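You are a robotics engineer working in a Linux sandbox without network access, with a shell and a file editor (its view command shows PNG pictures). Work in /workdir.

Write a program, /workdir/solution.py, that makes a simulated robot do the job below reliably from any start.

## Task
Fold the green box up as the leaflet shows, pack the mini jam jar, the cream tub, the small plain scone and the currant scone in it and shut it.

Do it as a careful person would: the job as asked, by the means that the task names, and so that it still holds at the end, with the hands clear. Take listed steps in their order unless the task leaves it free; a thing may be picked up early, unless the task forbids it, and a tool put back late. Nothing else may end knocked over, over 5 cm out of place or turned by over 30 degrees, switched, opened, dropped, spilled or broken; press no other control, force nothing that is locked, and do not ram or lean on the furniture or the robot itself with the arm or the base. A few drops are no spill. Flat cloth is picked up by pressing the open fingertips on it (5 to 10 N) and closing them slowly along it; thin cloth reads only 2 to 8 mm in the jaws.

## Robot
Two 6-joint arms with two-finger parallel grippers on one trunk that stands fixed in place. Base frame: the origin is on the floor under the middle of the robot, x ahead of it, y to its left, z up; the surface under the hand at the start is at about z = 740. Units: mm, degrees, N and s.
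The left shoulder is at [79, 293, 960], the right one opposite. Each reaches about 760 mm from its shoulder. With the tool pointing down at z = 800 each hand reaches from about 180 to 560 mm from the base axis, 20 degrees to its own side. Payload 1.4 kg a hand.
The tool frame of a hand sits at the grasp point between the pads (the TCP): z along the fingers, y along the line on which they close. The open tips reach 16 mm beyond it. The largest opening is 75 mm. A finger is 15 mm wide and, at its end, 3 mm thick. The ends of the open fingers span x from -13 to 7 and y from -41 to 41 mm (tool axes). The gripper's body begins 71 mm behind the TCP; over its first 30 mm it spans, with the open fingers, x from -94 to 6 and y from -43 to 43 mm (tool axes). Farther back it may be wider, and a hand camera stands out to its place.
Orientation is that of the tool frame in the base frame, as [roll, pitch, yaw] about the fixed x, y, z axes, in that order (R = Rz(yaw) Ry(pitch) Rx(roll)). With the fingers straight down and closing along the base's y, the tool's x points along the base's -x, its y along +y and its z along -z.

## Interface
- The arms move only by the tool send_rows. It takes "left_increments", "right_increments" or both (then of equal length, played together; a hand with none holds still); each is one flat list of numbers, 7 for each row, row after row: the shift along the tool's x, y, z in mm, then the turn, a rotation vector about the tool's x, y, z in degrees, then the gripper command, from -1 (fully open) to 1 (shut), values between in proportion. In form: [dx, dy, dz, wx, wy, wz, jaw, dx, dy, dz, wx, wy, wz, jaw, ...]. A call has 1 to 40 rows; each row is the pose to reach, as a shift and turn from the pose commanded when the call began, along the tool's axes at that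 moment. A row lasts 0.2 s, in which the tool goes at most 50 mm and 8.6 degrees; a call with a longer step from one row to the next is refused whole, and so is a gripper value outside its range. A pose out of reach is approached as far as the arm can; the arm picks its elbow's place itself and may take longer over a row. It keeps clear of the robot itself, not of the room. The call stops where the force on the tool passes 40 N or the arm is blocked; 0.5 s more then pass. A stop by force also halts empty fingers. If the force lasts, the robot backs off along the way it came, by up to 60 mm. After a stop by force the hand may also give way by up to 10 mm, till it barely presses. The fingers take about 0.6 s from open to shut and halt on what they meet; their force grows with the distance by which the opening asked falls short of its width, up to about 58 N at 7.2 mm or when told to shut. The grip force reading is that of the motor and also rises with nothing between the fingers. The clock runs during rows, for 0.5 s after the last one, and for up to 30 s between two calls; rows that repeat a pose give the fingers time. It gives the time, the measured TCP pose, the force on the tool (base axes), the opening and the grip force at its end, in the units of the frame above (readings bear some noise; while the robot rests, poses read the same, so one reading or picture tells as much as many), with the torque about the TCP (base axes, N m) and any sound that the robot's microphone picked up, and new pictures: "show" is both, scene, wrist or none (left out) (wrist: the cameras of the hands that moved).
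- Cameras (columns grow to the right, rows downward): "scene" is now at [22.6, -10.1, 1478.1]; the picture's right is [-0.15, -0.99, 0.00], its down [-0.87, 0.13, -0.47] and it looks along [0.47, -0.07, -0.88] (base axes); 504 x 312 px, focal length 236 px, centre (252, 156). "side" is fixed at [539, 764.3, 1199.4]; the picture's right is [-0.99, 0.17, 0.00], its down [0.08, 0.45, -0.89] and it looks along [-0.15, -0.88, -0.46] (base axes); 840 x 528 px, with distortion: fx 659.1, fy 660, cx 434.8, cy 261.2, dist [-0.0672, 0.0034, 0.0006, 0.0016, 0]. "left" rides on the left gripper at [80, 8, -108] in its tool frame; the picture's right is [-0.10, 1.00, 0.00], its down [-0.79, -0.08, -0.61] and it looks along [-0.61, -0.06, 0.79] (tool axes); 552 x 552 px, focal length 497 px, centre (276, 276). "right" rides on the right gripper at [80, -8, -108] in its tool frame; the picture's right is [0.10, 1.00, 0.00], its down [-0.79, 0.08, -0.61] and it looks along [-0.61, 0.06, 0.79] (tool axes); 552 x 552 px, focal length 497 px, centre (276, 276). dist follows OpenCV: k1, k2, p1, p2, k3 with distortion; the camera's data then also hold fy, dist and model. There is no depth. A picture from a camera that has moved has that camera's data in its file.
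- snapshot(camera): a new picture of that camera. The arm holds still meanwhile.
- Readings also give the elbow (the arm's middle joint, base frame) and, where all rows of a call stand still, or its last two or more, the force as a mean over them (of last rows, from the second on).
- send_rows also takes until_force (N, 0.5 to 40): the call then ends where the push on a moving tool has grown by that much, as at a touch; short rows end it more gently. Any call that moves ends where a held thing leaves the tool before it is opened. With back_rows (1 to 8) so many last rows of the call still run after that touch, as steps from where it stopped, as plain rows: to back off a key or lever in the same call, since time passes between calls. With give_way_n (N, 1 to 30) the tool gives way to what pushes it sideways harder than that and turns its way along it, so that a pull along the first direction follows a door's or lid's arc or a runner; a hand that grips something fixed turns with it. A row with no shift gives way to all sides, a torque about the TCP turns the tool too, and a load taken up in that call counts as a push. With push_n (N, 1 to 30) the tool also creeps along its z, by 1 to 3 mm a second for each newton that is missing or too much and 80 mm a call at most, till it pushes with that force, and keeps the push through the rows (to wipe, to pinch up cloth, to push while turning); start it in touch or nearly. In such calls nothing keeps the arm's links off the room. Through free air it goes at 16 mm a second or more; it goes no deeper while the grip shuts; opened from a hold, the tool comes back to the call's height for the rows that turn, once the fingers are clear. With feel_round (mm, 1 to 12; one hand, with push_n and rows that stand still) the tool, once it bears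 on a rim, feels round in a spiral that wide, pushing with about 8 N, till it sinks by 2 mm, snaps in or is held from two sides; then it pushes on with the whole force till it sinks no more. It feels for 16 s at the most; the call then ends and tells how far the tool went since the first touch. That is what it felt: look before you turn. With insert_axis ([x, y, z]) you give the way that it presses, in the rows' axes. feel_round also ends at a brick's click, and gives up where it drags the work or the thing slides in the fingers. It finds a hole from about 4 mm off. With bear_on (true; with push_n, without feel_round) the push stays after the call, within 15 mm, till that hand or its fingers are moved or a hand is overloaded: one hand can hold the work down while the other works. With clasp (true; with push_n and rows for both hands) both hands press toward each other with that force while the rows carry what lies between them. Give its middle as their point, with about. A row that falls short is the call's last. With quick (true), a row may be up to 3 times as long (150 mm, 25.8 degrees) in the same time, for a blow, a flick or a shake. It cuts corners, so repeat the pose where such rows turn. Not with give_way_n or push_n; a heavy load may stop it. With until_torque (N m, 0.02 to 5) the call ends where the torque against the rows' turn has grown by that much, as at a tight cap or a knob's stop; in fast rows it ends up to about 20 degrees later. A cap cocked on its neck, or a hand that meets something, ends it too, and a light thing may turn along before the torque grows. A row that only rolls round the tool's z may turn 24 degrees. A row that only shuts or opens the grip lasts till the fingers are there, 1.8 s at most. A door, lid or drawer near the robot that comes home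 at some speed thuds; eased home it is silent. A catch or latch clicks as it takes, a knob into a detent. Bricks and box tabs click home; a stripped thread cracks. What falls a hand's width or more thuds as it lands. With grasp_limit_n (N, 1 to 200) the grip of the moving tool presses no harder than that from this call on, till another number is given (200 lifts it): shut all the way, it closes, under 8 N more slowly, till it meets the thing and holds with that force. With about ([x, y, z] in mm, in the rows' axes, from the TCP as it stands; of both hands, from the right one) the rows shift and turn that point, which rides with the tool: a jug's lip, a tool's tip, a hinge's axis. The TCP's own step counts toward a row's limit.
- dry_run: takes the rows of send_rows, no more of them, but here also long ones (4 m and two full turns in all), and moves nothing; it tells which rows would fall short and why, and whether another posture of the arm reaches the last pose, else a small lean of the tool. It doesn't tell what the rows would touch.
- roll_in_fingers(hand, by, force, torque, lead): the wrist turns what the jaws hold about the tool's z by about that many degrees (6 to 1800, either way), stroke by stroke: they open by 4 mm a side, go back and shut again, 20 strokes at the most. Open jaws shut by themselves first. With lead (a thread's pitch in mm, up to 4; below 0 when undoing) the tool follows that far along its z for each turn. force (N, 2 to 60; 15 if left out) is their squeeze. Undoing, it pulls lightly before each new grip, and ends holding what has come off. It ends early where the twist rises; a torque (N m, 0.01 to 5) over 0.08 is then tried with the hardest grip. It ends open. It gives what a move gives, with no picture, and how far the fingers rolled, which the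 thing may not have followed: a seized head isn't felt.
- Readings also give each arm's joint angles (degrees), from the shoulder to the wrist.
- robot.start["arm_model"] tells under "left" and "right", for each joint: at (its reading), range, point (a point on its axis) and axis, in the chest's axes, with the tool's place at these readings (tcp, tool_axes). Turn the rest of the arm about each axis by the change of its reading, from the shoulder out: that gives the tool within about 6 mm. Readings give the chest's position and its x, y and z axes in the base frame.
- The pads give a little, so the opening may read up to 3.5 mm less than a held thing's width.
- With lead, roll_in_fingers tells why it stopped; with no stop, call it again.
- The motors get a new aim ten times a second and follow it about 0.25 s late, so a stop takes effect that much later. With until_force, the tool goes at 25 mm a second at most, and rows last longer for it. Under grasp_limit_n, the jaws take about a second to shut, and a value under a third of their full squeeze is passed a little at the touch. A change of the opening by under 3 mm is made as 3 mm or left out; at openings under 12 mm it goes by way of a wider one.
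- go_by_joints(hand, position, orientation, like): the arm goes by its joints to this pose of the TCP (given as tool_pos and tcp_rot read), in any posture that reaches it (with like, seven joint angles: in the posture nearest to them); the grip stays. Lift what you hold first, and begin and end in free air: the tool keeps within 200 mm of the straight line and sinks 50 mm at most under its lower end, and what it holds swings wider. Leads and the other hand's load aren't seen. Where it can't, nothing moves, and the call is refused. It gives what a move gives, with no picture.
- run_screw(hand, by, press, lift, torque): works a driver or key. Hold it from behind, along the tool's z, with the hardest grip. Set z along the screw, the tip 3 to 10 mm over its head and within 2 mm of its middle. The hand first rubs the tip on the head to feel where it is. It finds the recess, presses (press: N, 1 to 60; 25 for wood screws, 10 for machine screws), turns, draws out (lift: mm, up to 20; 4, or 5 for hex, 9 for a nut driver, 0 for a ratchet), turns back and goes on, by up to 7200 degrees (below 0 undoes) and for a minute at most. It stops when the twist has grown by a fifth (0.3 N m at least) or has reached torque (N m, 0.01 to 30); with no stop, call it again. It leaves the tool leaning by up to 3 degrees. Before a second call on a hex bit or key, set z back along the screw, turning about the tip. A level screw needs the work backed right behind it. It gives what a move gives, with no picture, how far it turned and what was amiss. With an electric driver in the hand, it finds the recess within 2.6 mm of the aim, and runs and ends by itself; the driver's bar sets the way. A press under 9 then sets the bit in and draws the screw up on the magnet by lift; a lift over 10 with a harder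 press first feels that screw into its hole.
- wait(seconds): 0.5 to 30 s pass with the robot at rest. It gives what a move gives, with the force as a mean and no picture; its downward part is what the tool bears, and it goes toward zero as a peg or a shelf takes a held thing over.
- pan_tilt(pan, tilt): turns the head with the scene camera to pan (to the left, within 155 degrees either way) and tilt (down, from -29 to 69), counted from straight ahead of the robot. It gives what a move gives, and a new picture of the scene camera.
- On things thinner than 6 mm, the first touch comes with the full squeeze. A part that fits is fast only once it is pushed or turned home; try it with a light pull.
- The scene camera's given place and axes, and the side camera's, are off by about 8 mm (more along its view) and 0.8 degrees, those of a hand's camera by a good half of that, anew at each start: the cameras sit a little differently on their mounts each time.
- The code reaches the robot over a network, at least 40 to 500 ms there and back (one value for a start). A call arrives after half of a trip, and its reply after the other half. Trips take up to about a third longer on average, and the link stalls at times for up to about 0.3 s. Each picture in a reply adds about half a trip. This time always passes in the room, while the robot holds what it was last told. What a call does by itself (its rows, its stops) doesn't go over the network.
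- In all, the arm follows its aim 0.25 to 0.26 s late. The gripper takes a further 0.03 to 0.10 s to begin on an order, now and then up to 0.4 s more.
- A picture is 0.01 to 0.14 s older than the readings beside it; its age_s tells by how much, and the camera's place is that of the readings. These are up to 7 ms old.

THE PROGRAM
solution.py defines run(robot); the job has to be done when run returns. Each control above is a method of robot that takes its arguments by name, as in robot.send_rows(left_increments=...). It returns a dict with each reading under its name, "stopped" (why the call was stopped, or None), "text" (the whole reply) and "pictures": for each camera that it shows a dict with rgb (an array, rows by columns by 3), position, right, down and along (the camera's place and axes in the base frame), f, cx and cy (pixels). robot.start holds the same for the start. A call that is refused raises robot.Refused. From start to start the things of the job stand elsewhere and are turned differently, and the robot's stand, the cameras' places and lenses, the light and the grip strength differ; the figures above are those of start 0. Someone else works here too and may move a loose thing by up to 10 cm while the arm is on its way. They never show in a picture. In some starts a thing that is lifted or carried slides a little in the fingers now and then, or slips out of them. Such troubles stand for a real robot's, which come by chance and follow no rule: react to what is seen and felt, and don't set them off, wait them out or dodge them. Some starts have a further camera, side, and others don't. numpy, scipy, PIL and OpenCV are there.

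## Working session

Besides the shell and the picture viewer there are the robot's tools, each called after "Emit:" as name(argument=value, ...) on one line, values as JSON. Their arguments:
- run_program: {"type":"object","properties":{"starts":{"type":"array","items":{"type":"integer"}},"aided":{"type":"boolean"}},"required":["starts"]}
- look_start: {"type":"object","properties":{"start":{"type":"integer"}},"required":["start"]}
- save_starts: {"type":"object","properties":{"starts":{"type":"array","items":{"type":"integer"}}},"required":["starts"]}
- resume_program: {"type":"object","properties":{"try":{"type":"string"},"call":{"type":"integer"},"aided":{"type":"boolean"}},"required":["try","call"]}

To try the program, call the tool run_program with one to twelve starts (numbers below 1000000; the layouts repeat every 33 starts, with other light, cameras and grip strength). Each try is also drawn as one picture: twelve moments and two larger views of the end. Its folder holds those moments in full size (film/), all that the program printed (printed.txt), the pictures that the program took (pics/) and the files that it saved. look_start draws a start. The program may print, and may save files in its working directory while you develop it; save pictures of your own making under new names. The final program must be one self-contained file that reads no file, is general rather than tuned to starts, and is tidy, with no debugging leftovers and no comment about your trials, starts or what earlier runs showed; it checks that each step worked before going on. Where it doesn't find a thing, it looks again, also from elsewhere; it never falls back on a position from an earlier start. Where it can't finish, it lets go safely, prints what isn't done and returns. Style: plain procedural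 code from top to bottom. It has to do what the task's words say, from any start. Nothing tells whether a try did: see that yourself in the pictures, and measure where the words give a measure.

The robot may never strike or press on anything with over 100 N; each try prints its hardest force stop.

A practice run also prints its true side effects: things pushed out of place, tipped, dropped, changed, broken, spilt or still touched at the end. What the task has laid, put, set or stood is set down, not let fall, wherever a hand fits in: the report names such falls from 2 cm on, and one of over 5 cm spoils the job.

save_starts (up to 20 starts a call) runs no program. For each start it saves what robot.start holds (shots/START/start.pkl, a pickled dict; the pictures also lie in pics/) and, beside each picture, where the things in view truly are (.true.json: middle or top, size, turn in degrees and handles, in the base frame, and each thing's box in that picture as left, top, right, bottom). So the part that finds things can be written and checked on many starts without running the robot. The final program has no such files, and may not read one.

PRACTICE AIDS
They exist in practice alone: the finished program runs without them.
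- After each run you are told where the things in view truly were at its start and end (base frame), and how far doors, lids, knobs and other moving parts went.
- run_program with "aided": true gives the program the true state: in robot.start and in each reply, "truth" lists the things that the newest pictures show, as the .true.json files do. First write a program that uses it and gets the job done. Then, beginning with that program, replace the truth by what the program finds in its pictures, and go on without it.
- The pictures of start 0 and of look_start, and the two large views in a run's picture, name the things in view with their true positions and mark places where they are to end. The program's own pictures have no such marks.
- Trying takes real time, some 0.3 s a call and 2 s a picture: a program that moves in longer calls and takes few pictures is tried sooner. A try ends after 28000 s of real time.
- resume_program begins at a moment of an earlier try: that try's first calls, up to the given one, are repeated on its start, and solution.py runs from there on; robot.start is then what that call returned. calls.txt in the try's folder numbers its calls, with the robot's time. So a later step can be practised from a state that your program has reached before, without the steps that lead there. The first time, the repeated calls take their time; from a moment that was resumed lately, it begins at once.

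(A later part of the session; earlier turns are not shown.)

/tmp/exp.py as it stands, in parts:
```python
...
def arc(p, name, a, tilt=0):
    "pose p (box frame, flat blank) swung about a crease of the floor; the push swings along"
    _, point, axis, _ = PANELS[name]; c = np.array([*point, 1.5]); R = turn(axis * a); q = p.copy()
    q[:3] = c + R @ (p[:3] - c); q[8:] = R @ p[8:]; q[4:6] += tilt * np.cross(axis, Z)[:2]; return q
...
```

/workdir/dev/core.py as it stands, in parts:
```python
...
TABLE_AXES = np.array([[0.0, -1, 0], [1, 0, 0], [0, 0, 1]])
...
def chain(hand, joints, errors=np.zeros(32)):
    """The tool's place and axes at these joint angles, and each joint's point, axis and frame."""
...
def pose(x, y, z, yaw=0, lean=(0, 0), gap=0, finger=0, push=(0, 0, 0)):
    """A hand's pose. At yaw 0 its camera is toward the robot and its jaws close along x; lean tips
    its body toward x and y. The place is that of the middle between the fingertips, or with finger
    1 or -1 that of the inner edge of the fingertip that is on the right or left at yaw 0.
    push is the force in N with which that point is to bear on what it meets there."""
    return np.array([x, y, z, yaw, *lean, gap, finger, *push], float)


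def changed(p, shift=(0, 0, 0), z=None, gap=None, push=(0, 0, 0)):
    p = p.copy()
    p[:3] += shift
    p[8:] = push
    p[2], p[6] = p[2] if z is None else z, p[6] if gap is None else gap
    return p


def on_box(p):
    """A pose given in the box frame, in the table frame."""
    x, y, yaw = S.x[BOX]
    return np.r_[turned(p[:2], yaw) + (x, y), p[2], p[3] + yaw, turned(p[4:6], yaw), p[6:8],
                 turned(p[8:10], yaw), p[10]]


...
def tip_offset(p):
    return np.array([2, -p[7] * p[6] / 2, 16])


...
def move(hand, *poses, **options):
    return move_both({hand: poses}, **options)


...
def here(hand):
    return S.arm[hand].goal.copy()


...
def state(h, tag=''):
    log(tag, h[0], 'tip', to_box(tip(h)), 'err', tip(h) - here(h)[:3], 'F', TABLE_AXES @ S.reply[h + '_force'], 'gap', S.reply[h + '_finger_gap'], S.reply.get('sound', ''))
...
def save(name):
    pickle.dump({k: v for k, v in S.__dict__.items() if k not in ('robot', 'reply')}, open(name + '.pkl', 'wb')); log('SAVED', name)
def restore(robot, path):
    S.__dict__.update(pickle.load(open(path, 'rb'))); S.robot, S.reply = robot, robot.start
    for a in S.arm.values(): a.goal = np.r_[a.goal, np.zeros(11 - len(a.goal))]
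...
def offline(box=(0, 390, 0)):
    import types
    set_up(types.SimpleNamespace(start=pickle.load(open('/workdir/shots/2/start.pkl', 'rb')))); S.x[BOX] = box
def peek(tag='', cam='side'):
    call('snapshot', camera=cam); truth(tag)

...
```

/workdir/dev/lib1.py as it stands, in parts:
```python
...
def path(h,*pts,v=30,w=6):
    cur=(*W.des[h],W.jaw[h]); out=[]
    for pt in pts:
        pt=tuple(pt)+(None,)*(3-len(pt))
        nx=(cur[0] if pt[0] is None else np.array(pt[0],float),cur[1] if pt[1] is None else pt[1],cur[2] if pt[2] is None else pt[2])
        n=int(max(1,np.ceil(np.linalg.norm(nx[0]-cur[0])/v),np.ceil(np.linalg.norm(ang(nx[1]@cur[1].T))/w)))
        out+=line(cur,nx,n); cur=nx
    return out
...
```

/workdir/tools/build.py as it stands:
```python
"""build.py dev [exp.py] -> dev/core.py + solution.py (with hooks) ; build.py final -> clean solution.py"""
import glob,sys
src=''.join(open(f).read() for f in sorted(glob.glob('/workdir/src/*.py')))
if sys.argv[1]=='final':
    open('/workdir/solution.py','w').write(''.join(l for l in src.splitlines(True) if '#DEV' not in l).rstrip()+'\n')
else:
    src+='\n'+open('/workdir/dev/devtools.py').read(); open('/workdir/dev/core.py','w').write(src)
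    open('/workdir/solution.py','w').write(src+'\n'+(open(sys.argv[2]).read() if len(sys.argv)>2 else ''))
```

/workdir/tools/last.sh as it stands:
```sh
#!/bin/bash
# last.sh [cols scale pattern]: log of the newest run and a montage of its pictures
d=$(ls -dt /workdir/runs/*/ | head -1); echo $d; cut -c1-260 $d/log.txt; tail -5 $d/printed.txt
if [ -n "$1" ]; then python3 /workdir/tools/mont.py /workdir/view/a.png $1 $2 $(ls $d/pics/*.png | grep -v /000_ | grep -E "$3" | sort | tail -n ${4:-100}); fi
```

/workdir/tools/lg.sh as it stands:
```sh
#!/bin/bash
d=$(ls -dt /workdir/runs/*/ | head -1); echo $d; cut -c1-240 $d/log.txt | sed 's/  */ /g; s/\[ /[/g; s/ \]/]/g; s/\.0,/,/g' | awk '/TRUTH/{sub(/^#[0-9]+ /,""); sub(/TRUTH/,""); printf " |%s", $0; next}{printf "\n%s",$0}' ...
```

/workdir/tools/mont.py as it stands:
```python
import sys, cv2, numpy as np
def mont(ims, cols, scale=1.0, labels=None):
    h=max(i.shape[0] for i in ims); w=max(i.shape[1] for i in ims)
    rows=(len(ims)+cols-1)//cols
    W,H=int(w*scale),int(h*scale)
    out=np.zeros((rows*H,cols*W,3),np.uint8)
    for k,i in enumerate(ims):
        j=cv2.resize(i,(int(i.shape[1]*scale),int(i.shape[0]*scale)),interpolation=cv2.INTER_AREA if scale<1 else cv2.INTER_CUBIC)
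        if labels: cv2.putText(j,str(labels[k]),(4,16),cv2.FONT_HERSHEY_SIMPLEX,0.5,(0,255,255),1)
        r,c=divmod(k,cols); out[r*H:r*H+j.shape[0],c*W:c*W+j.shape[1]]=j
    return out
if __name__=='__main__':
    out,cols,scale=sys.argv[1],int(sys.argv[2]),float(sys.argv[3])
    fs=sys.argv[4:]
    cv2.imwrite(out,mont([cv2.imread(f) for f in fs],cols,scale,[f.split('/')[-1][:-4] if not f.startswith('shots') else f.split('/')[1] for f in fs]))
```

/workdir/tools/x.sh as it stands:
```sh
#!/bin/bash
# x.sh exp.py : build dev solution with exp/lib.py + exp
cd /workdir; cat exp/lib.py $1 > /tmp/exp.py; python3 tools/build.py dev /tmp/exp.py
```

```bash
cd /workdir
cat > tools/kp.py <<'E'
import sys,glob; sys.path.insert(0,'/workdir/dev'); from core import *
offline()
A=[];B=[]
for f in glob.glob('/workdir/runs/0[23]*/moves.txt'):
    for l in open(f):
        r=np.array(l.split(),float)
        if len(r)!=39: continue
        h='left' if r[0]<0 else 'right'; c,q,F=r[18:24],r[24:30],TABLE_AXES@r[36:39]
        pl,ax,pts,axs,_=chain(h,q); J=np.r_[np.cross(axs,pl-pts).T,axs.T]
        M=-np.linalg.inv(J.T)[:3]*1000
        A.append(np.c_[M*np.radians(c-q),M]); B.append(F)
A=np.concatenate(A);B=np.concatenate(B); x=np.linalg.lstsq(A,B,rcond=None)[0]
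np.set_printoptions(precision=2); print(len(B)//3,x,np.std(A@x-B))
E
python3 tools/kp.py
```

```text
335 [70.38 32.41 21.93 -2.72 -1.44  3.02  0.72  0.26  0.08 -0.26 -0.45 -0.6 ] 2.7931631808279294
```

```bash
cd /workdir; cat > tools/kp.py <<'E'
import sys,glob; sys.path.insert(0,'/workdir/dev'); from core import *
offline()
T=[];E=[];W=[];P=[]
for f in glob.glob('/workdir/runs/0[23]*/moves.txt'):
    for l in open(f):
        r=np.array(l.split(),float)
        if len(r)!=39: continue
        h='left' if r[0]<0 else 'right'; c,q,F=r[18:24],r[24:30],TABLE_AXES@r[36:39]
        if np.linalg.norm(r[9:12])<3.5: continue
        pl,ax,pts,axs,_=chain(h,q); t=pl+ax@tip_offset(r[1:12])
        T.append(np.cross(axs,t-pts)@-F/1000); E.append(np.radians(c-q)); W.append(r[30:36]); P.append(np.cross(axs,t-pts)@r[9:12]/1000)
T,E,W,P=map(np.array,(T,E,W,P)); np.set_printoptions(precision=2)
for i in range(6):
    x=np.linalg.lstsq(np.c_[E[:,i],W[:,i],np.ones(len(T))],T[:,i],rcond=None)[0]
    y=np.linalg.lstsq(np.c_[P[:,i],W[:,i],np.ones(len(T))],T[:,i],rcond=None)[0]
    print(i,len(T),'kp,way,c',x,'sd',np.std(T[:,i]).round(2),np.std(np.c_[E[:,i],W[:,i],np.ones(len(T))]@x-T[:,i]).round(2),' meas/cmd',y)
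E
python3 tools/kp.py
```

```text
0 126 kp,way,c [73.87 -0.19  0.15] sd 1.58 0.39  meas/cmd [0.74 0.25 0.1 ]
1 126 kp,way,c [84.89 -1.12 -0.36] sd 2.73 0.82  meas/cmd [ 1.08 -0.07 -0.35]
2 126 kp,way,c [57.26  0.51 -0.09] sd 2.18 1.1  meas/cmd [ 0.72  0.91 -0.11]
3 126 kp,way,c [13.19  0.21 -0.23] sd 1.25 0.92  meas/cmd [ 0.95  0.38 -0.27]
4 126 kp,way,c [10.94  0.   -0.01] sd 0.79 0.21  meas/cmd [ 0.85  0.11 -0.04]
5 126 kp,way,c [10.06 -0.05 -0.  ] sd 0.24 0.08  meas/cmd [0.83 0.01 0.  ]
```

```bash
cd /workdir; cat > exp/e4.py <<'E'
def run(robot):
    restore(robot,'/workdir/runs/037_start2/x.pkl')
    hand='right'
    def P(a,F=0,gap=0,lean=-20):
        q=arc(pose(97,95,25,0,(0,lean),gap,push=(0,-F*.55,F*.83)),'back',a); return on_box(q)
    move(hand,changed(here(hand),z=100),changed(P(0,gap=40),(0,-20,60)),P(0,gap=40),step=20)
    move(hand,P(0),P(0),P(0),P(0),grasp_limit_n=30); state(hand,'grasp'); peek('',hand)
    for a in (10,20,30,45,60,75):
        move(hand,P(a,3.6*(a if a<14 else .4*a+8.4)/42),step=8); state(hand,a); peek('',hand)
    peek()
    move(hand,P(30),step=8); state(hand,'30 noff'); peek('',hand)
    move(hand,P(30,gap=40),P(30,gap=40),changed(P(30,gap=40),(0,-30,60))); peek('rel',hand); save('y')
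E
tools/x.sh exp/e4.py; python3 dev/fake.py 2>&1 | tail -3
```

```text
fake ok 113
```

Emit:
resume_program(try="037_start2", call=93, aided=true)

```text
start 2: the program ran to its end; ended at 184 s after 20 calls; force stops 0; side effects: tea box is still touched; picture: runs/038_start2/film.png
truly, at the start (base frame, mm): green box middle [388.0, -44.0, 742.0], turned -90.0 degrees; mini jam jar middle [568.0, -282.0, 761.0], turned -25.0 degrees; green box inside top [392.0, -44.0, 743.0], turned -90.0 degrees; cream tub middle [515.0, -431.0, 757.0], turned -10.0 degrees; small plain scone middle [658.0, 192.0, 758.0], turned 87.0 degrees; currant scone middle [363.0, 282.0, 758.0], turned 44.0 degrees; green box right front ear middle [295.0, -171.0, 742.0], turned to -0.0 degrees (shut 90.0, open 0.0); green box left front ear middle [295.0, 84.0, 742.0], turned to -0.0 degrees (shut 90.0, open 0.0); green box right outer wall middle [389.0, -180.0, 742.0], turned to 0.0 degrees (shut 90.0, open 0.0); green box right wall top middle [389.0, -216.0, 742.0], turned to -0.0 degrees (shut 90.0, open 0.0); green box right inner wall middle [389.0, -252.0, 742.0], turned to -0.0 degrees (shut 90.0, open 0.0); green box front wall middle [294.0, -44.0, 742.0], turned to -0.0 degrees (shut 90.0, open 0.0); green box left outer wall middle [388.0, 93.0, 742.0], turned to 0.0 degrees (shut 90.0, open 0.0); green box right back ear middle [482.0, -171.0, 742.0], turned to -0.0 degrees (shut 90.0, open 0.0); green box left wall top middle [388.0, 129.0, 742.0], turned to -0.0 degrees (shut 90.0, open 0.0); green box left inner wall middle [388.0, 165.0, 742.0], turned to -0.0 degrees (shut 90.0, open 0.0)
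truly, at the end (base frame, mm): green box middle [381.0, -27.0, 741.0], turned -96.0 degrees; mini jam jar middle [579.0, -227.0, 761.0], turned -31.0 degrees; green box inside top [385.0, -28.0, 743.0], turned -96.0 degrees; cream tub middle [515.0, -431.0, 757.0], turned -10.0 degrees; small plain scone middle [658.0, 192.0, 758.0], turned 87.0 degrees; currant scone middle [363.0, 282.0, 758.0], turned 44.0 degrees; green box back wall middle [475.0, -37.0, 741.0], turned to 0.0 degrees (shut 90.0, open 0.0); green box right back ear middle [464.0, -136.0, 769.0], turned to 91.3 degrees (shut 90.0, open 0.0); green box left back ear middle [487.0, 90.0, 742.0], turned to 0.0 degrees (shut 90.0, open 0.0); green box left outer wall middle [395.0, 109.0, 742.0], turned to 0.1 degrees (shut 90.0, open 0.0); green box right outer wall middle [367.0, -163.0, 742.0], turned to 0.0 degrees (shut 90.0, open 0.0); green box left wall top middle [399.0, 145.0, 742.0], turned to -0.0 degrees (shut 90.0, open 0.0); green box front wall middle [287.0, -18.0, 742.0], turned to 0.1 degrees (shut 90.0, open 0.0); green box lid middle [568.0, -46.0, 742.0], turned to 0.0 degrees (shut 90.0, open 0.0); green box right wall top middle [364.0, -199.0, 742.0], turned to -0.0 degrees (shut 90.0, open 0.0); green box left lid wing middle [580.0, 70.0, 742.0], turned to 0.1 degrees (shut 90.0, open 0.0)
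truly, parts that move: green box right front ear turns from 90 (shut) to 0 (open) degrees: -0 at the start, -0 to -0 on the way, -0 at the end; green box left front ear turns from 90 (shut) to 0 (open) degrees: -0 at the start, -0 to -0 on the way, -0 at the end; green box right outer wall turns from 90 (shut) to 0 (open) degrees: 0 at the start, 0 to 0 on the way, 0 at the end; green box right wall top turns from 90 (shut) to 0 (open) degrees: -0 at the start, -0 to -0 on the way, -0 at the end; green box right inner wall turns from 90 (shut) to 0 (open) degrees: -0 at the start, -0 to -0 on the way, -0 at the end; green box front wall turns from 90 (shut) to 0 (open) degrees: -0 at the start, -0 to 0.1 on the way, 0.1 at the end; green box left outer wall turns from 90 (shut) to 0 (open) degrees: 0 at the start, 0 to 0.1 on the way, 0.1 at the end; green box right back ear turns from 90 (shut) to 0 (open) degrees: -0 at the start, -0 to 172 on the way, 91.3 at the end
```

```bash
cd /workdir; tools/lg.sh; tools/last.sh 1 1 side 1 >/dev/null
```

```text
/workdir/runs/038_start2/
#95 grasp r tip [98.6 96.5 27.3] err [1.6 1.4 2.3] F [0.9 -1.7 1.3] gap 2.3  | rBaEa=90 (31, 392, 741, 0, 0)
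#97 10 r tip [98.8 96.2 27.9] err [1.8 5.8 -2.6] F [-1.8 10. -4.1] gap 2.3  | rBaEa=90 (31, 392, 741, 0, 0)
#99 20 r tip [99.6 91.4 27.8] err [2.7 6.5 -7.3] F [0.8 2.4 -4.1] gap 2.3  | Ba=1 rBaEa=90 (30, 390, 741, -1, 0)
#101 30 r tip [100.9 84.9 28.] err [4. 6.1 -10.6] F [-1.7 8.6 -6.5] gap 2.3  | Ba=1 rBaEa=90 (29, 387, 741, -3, 0)
#103 45 r tip [102.8 74.5 28.4] err [5.9 5.8 -13.4] F [-2.3 11.1 -9.2] gap 2.5  | Ba=1 rBaEa=90 (27, 382, 741, -6, 0)
#105 60 r tip [103.6 67. 28.6] err [6.7 9. -13.7] F [-0.9 8.5 -6.9] gap 2.7  | Ba=2 rBaEa=90 (25, 379, 741, -7, 0)
#107 75 r tip [104.4 59.6 29.] err [7.5 12. -11.] F [-1.9 11.5 -8.5] gap 2.9  | Ba=3 rBaEa=90 (23, 376, 741, -9, 0) | Ba=3 rBaEa=90 (23, 376, 741, -9, 0)
#110 30 noff r tip [102.2 75. 27.6] err [5.2 -3.8 -11.] F [1.2 -5.6 -4.1] gap 2.7  | rBaEa=91 (27, 381, 741, -6, 0) |rel  rBaEa=91 (27, 381, 741, -6, 0)
#113 SAVED y
```

```bash
cd /workdir; ls; ls src exp tools dev
```

```text
dev
exp
pics
runs
shots
solution.py
src
start0
tools
view
dev:
__pycache__
body.py
core.py
devtools.py
fake.py
half.txt
kin.py
lib0.py
lib1.py
vis0.py

exp:
e1.py
e2.py
e3.py
e4.py
lib.py

src:
a_base.py
b_model.py
c_move.py
d_see.py

tools:
build.py
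cal.py
cal2.py
cal3.py
fitall.py
geo.py
kp.py
last.sh
lg.sh
mont.py
outl.py
t.py
top.py
x.sh
```

```bash
cd /workdir; cat src/a_base.py src/b_model.py
```

```text
"""Fold the flat mailer box, pack the four cream-tea things in it and shut it.

Lengths are in mm and angles in degrees. The work is done in the table frame: x to the robot's
right, y ahead of it, z up from the table top. The box frame has its origin in the middle of the
box's floor, x toward its right side wall and y toward its lid.
"""
from types import SimpleNamespace

import cv2
import numpy as np
from scipy import ndimage
from scipy.spatial.transform import Rotation

HANDS = ("left", "right")
SIDE = {"left": -1, "right": 1}
OTHER = {"left": "right", "right": "left"}
TABLE_AXES = np.array([[0.0, -1, 0], [1, 0, 0], [0, 0, 1]])
TABLE_ORIGIN = np.array([0.0, 0, 740])
X, Y, Z = np.eye(3)

S = SimpleNamespace()


class Failed(Exception):
    """A step could not be done."""


def turn(vector):
    """Rotation matrix of a rotation vector."""
    return cv2.Rodrigues(np.radians(np.array(vector, float)))[0]


def turn_vector(matrix):
    return Rotation.from_matrix(matrix).as_rotvec(degrees=True)


def turned(point, angle):
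    """A point of the plane, turned about the origin."""
    return np.asarray(point, float) @ turn(Z * angle)[:2, :2].T


def sin(angle):
    return np.sin(np.radians(angle))


def cos(angle):
    return np.cos(np.radians(angle))


def wrap(angle):
    return (angle + 180) % 360 - 180


# ---------------------------------------------------------------- the blank

CARD = 3.0
WALL_Y, WALL_HIGH, LID_Y, TUCK_Y = 61.5, 65.8, 127.3, 247.5
EAR_X, SIDE_X, TOP_X, INNER_X, EDGE_X, WING_X = 99.6, 103.3, 169.3, 176.0, 237.9, 91.3


def mirrored(outline, x=-1, y=1):
    return [(x * a, y * b) for a, b in reversed(outline)]


def whole(half, x=-1, y=1):
    return half + mirrored(half, x, y)


def make_panels():
    """Name -> parent, a point and the axis of its crease, and its outline on the flat blank."""
    ear = [(EAR_X, 64.2), (151, 64.2), (155.4, 68), (155.4, 110), (128, 123.3), (EAR_X, 125)]
    wing = [(WING_X, 129.5), (105, 133), (117, 140.3), (132, 156), (147.4, 181), (147.4, 221),
            (WING_X, 240)]
    tuck = [(87, TUCK_Y), (87, 288), (84, 297.5), (77, 304.5), (67, 307.8)]
    front = [(0, -117), (7, -119), (10.5, -127), (EAR_X, -127), (EAR_X, -WALL_Y)]
    panels = {
        "floor": (None, (0, 0), X, whole([(SIDE_X, -WALL_Y), (SIDE_X, WALL_Y)])),
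        "front": ("floor", (0, -WALL_Y), -X, front + mirrored(front[1:])),
        "back": ("floor", (0, WALL_Y), X, whole([(EAR_X, WALL_Y), (EAR_X, LID_Y)])),
        "lid": ("back", (0, LID_Y), X, whole([(WING_X, LID_Y), (WING_X, TUCK_Y)])),
        "tuck": ("lid", (0, TUCK_Y), X, whole(tuck)),
    }
    for hand, s in SIDE.items():
        for name, parent, x, outline in (
                ("outer", "floor", SIDE_X, whole([(SIDE_X, -62.5), (TOP_X, -62.5)], 1, -1)),
                ("top", hand + " outer", TOP_X, whole([(TOP_X, -59), (INNER_X, -58.7)], 1, -1)),
                ("inner", hand + " top", INNER_X, whole([(INNER_X, -58.7), (EDGE_X, -55.8)], 1, -1)),
                ("front ear", "front", EAR_X, mirrored(ear, 1, -1)),
                ("back ear", "back", EAR_X, ear),
                ("wing", "lid", WING_X, wing)):
            panels[f"{hand} {name}"] = (parent, (s * x, 0), -s * Y,
                                        outline if s > 0 else mirrored(outline))
    return panels


PANELS = make_panels()
NAMES = list(PANELS)
SLOTS = [[(x, y), (x, y + 25.5), (x + 5.5, y + 25.5), (x + 5.5, y)]
         for x in (-98.5, 93) for y in (-45, 19.5)]


def make_blank_map():
    """Picture of the flat blank, 2 pixels a mm, that holds each panel's number plus one."""
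    image = np.zeros((1300, 1300), np.uint8)
    shapes = [(k + 1, PANELS[name][3]) for k, name in enumerate(NAMES)] + [(0, s) for s in SLOTS]
    for value, outline in shapes:
        cv2.fillPoly(image, [np.int32((np.array(outline) + 325) * 16)], value, shift=3)
    return image


BLANK_MAP = make_blank_map()


def panel_at(points):
    """Number of the panel at each point of the flat blank, -1 where there is none."""
    cell = np.clip(np.round((points[..., :2] + 325) * 2), 0, 1299).astype(int)
    return BLANK_MAP[cell[..., 1], cell[..., 0]].astype(int) - 1


def make_edges():
    """Points along all panels' edges: panel, place, outward normal, and whether the edge is cut."""
    shapes = [(k, PANELS[name][3]) for k, name in enumerate(NAMES)] + [(0, s) for s in SLOTS]
    rows = []
    for k, outline in shapes:
        corners = np.array(outline, float)
        for a, b in zip(corners, np.roll(corners, -1, 0)):
            length = np.linalg.norm(b - a)
            count = int(length / 4.5)
            normal = np.array([b[1] - a[1], a[0] - b[0]]) / length
            rows += [(k, *(a + (b - a) * (i + 0.5) / count), 0, *normal, 0) for i in range(count)]
    rows = np.array(rows)
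    rows = rows[(abs(rows[:, 1]) < EDGE_X - 0.5) | (abs(abs(rows[:, 2]) - 32) > 12)]
    cut = panel_at(rows[:, 1:4] + rows[:, 4:7]) < 0
    return rows[:, 0].astype(int), rows[:, 1:4], rows[:, 4:7], cut


EDGE_PANEL, EDGE_POINT, EDGE_NORMAL, EDGE_CUT = make_edges()

# The estimate is one vector: each arm's errors, the head camera's, the box's place, its creases.
ARM = {"left": 0, "right": 32}
HEAD = slice(64, 70)
BOX = slice(70, 73)
CREASE = {name: 72 + k for k, name in enumerate(NAMES) if k}
SIZE = 72 + len(NAMES)


def panel_frames(x):
    """Rotation and shift that take each panel's middle plane from the flat blank to the table."""
    frames = {"floor": (turn(Z * x[BOX][2]), np.array([*x[BOX][:2], CARD / 2]))}
    for name in NAMES[1:]:
        parent, point, axis, _ = PANELS[name]
        point = np.array([*point, 0.0])
        rotation, shift = frames[parent]
        fold = turn(axis * x[CREASE[name]])
        frames[name] = (rotation @ fold, shift + rotation @ (point - fold @ point))
    return np.array([f[0] for f in frames.values()]), np.array([f[1] for f in frames.values()])


def carries(name, child):
    """Whether folding the crease of one panel moves the other."""
    return child is not None and (name == child or carries(name, PANELS[child][0]))


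CARRIED = {name: np.array([carries(name, child) for child in NAMES]) for name in CREASE}


def crease(name):
    return S.x[CREASE[name]]


def expect(index, value=None, spread=0.0, afresh=False):
    """Tell the estimate that some of its entries may have changed."""
    index = np.atleast_1d(np.arange(SIZE)[index])
    if afresh:
        S.cov[index] = 0
        S.cov[:, index] = 0
    if value is not None:
        S.x[index] = value
    S.cov[index, index] += np.square(spread)


def expect_crease(name, angle, spread):
    expect(CREASE[name], angle, spread, afresh=True)


# ---------------------------------------------------------------- the arms

JOINTS = [0, 1, 3, 4, 5, 6]
STIFFNESS = np.array([80, 80, 80, 10, 10, 10]) * 1000.0
FRICTION_LAG = np.array([0.27, 0.7, 0.57, 0.42, 0.47, 0.42])
SERVO_BIAS = np.array([0, 0, -0.2, 0.05, 0, 0])
BACKLASH = np.array([0.17, 0.05, 0.03, 0.07, 0.04, 0.06])
# Spread of an arm's errors: joint zeros, the six links, the stand's tilt, the camera's mount.
ARM_SPREAD = np.r_[0.8, 0.8, 0.8, 2.2, 1.8, 3, [6] * 3, [2] * 15, 0.4, 0.4, 3.5, 2, 5, [0.3] * 3]
FINGERS_DOWN = np.array([[0.0, -1, 0], [-1, 0, 0], [0, 0, -1]])


def read_pose(hand):
    place = TABLE_AXES @ (np.array(S.reply[hand + "_tool_pos"]) - TABLE_ORIGIN)
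    axes = Rotation.from_euler("xyz", S.reply[hand + "_tcp_rot"], degrees=True).as_matrix()
    return place, TABLE_AXES @ axes


def make_arm(hand):
    model = S.reply["arm_model"][hand]
    chest = np.array(S.reply["chest position"]) - TABLE_ORIGIN
    axes = np.array(model["axis"])[JOINTS] @ TABLE_AXES.T
    points = (np.r_[np.array(model["point"])[JOINTS], [model["tcp"]]] + chest) @ TABLE_AXES.T
    return SimpleNamespace(
        zero=np.array(model["at"])[JOINTS], limits=np.array(model["range"])[JOINTS],
        axes=axes / np.linalg.norm(axes, axis=1)[:, None], links=np.diff(points, axis=0, prepend=0),
        tool=Rotation.from_matrix(TABLE_AXES @ np.array(model["tool_axes"]).T).as_matrix(),
        way=np.zeros(6), mount=None, mounted=False)


def chain(hand, joints, errors=np.zeros(32)):
    """The tool's place and axes at these joint angles, and each joint's point, axis and frame."""
    arm = S.arm[hand]
    frame, place = turn([*errors[24:26], 0]), arm.links[0] + errors[6:9]
    points, axes, frames = [], [], []
    for i in range(6):
        points.append(place)
        axes.append(frame @ arm.axes[i])
        frame = frame @ turn(arm.axes[i] * (joints[i] + errors[i] - arm.zero[i]))
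        frames.append(frame)
        place = place + frame @ (arm.links[i + 1] + (errors[9 + 3 * i:12 + 3 * i] if i < 5 else 0))
    return place, frame @ arm.tool, np.array(points), np.array(axes), frames


def arm_errors(hand, x=None):
    return (S.x if x is None else x)[ARM[hand]:ARM[hand] + 32]


def joint_margin(hand, joints):
    limits = S.arm[hand].limits
    return min((joints - limits[:, 0]).min(), (limits[:, 1] - joints).min())


def solve_joints(hand, place, axes, joints, errors=np.zeros(32)):
    """Joint angles for a tool pose, and how far the nearest one is from its limit."""
    for _ in range(40):
        got_place, got_axes, points, joint_axes, _ = chain(hand, joints, errors)
        miss = np.r_[place - got_place, 3.5 * turn_vector(axes @ got_axes.T)]
        if abs(miss).max() < 0.1:
            return joints, joint_margin(hand, joints)
        slope = np.r_[np.radians(np.cross(joint_axes, got_place - points)).T, 3.5 * joint_axes.T]
        step = np.linalg.solve(slope.T @ slope + 0.005 * np.eye(6), slope.T @ miss)
        joints = joints + step * min(1, 20 / abs(step).max())
    return joints, -99.0


def read_joints(hand):
    rough = np.array(S.reply[hand + "_joint angles"])[JOINTS]
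    return solve_joints(hand, *read_pose(hand), rough)[0]


def link_angles(hand):
    return read_joints(hand) - BACKLASH * S.arm[hand].way


def true_pose(hand):
    return chain(hand, link_angles(hand), arm_errors(hand))[:2]
```

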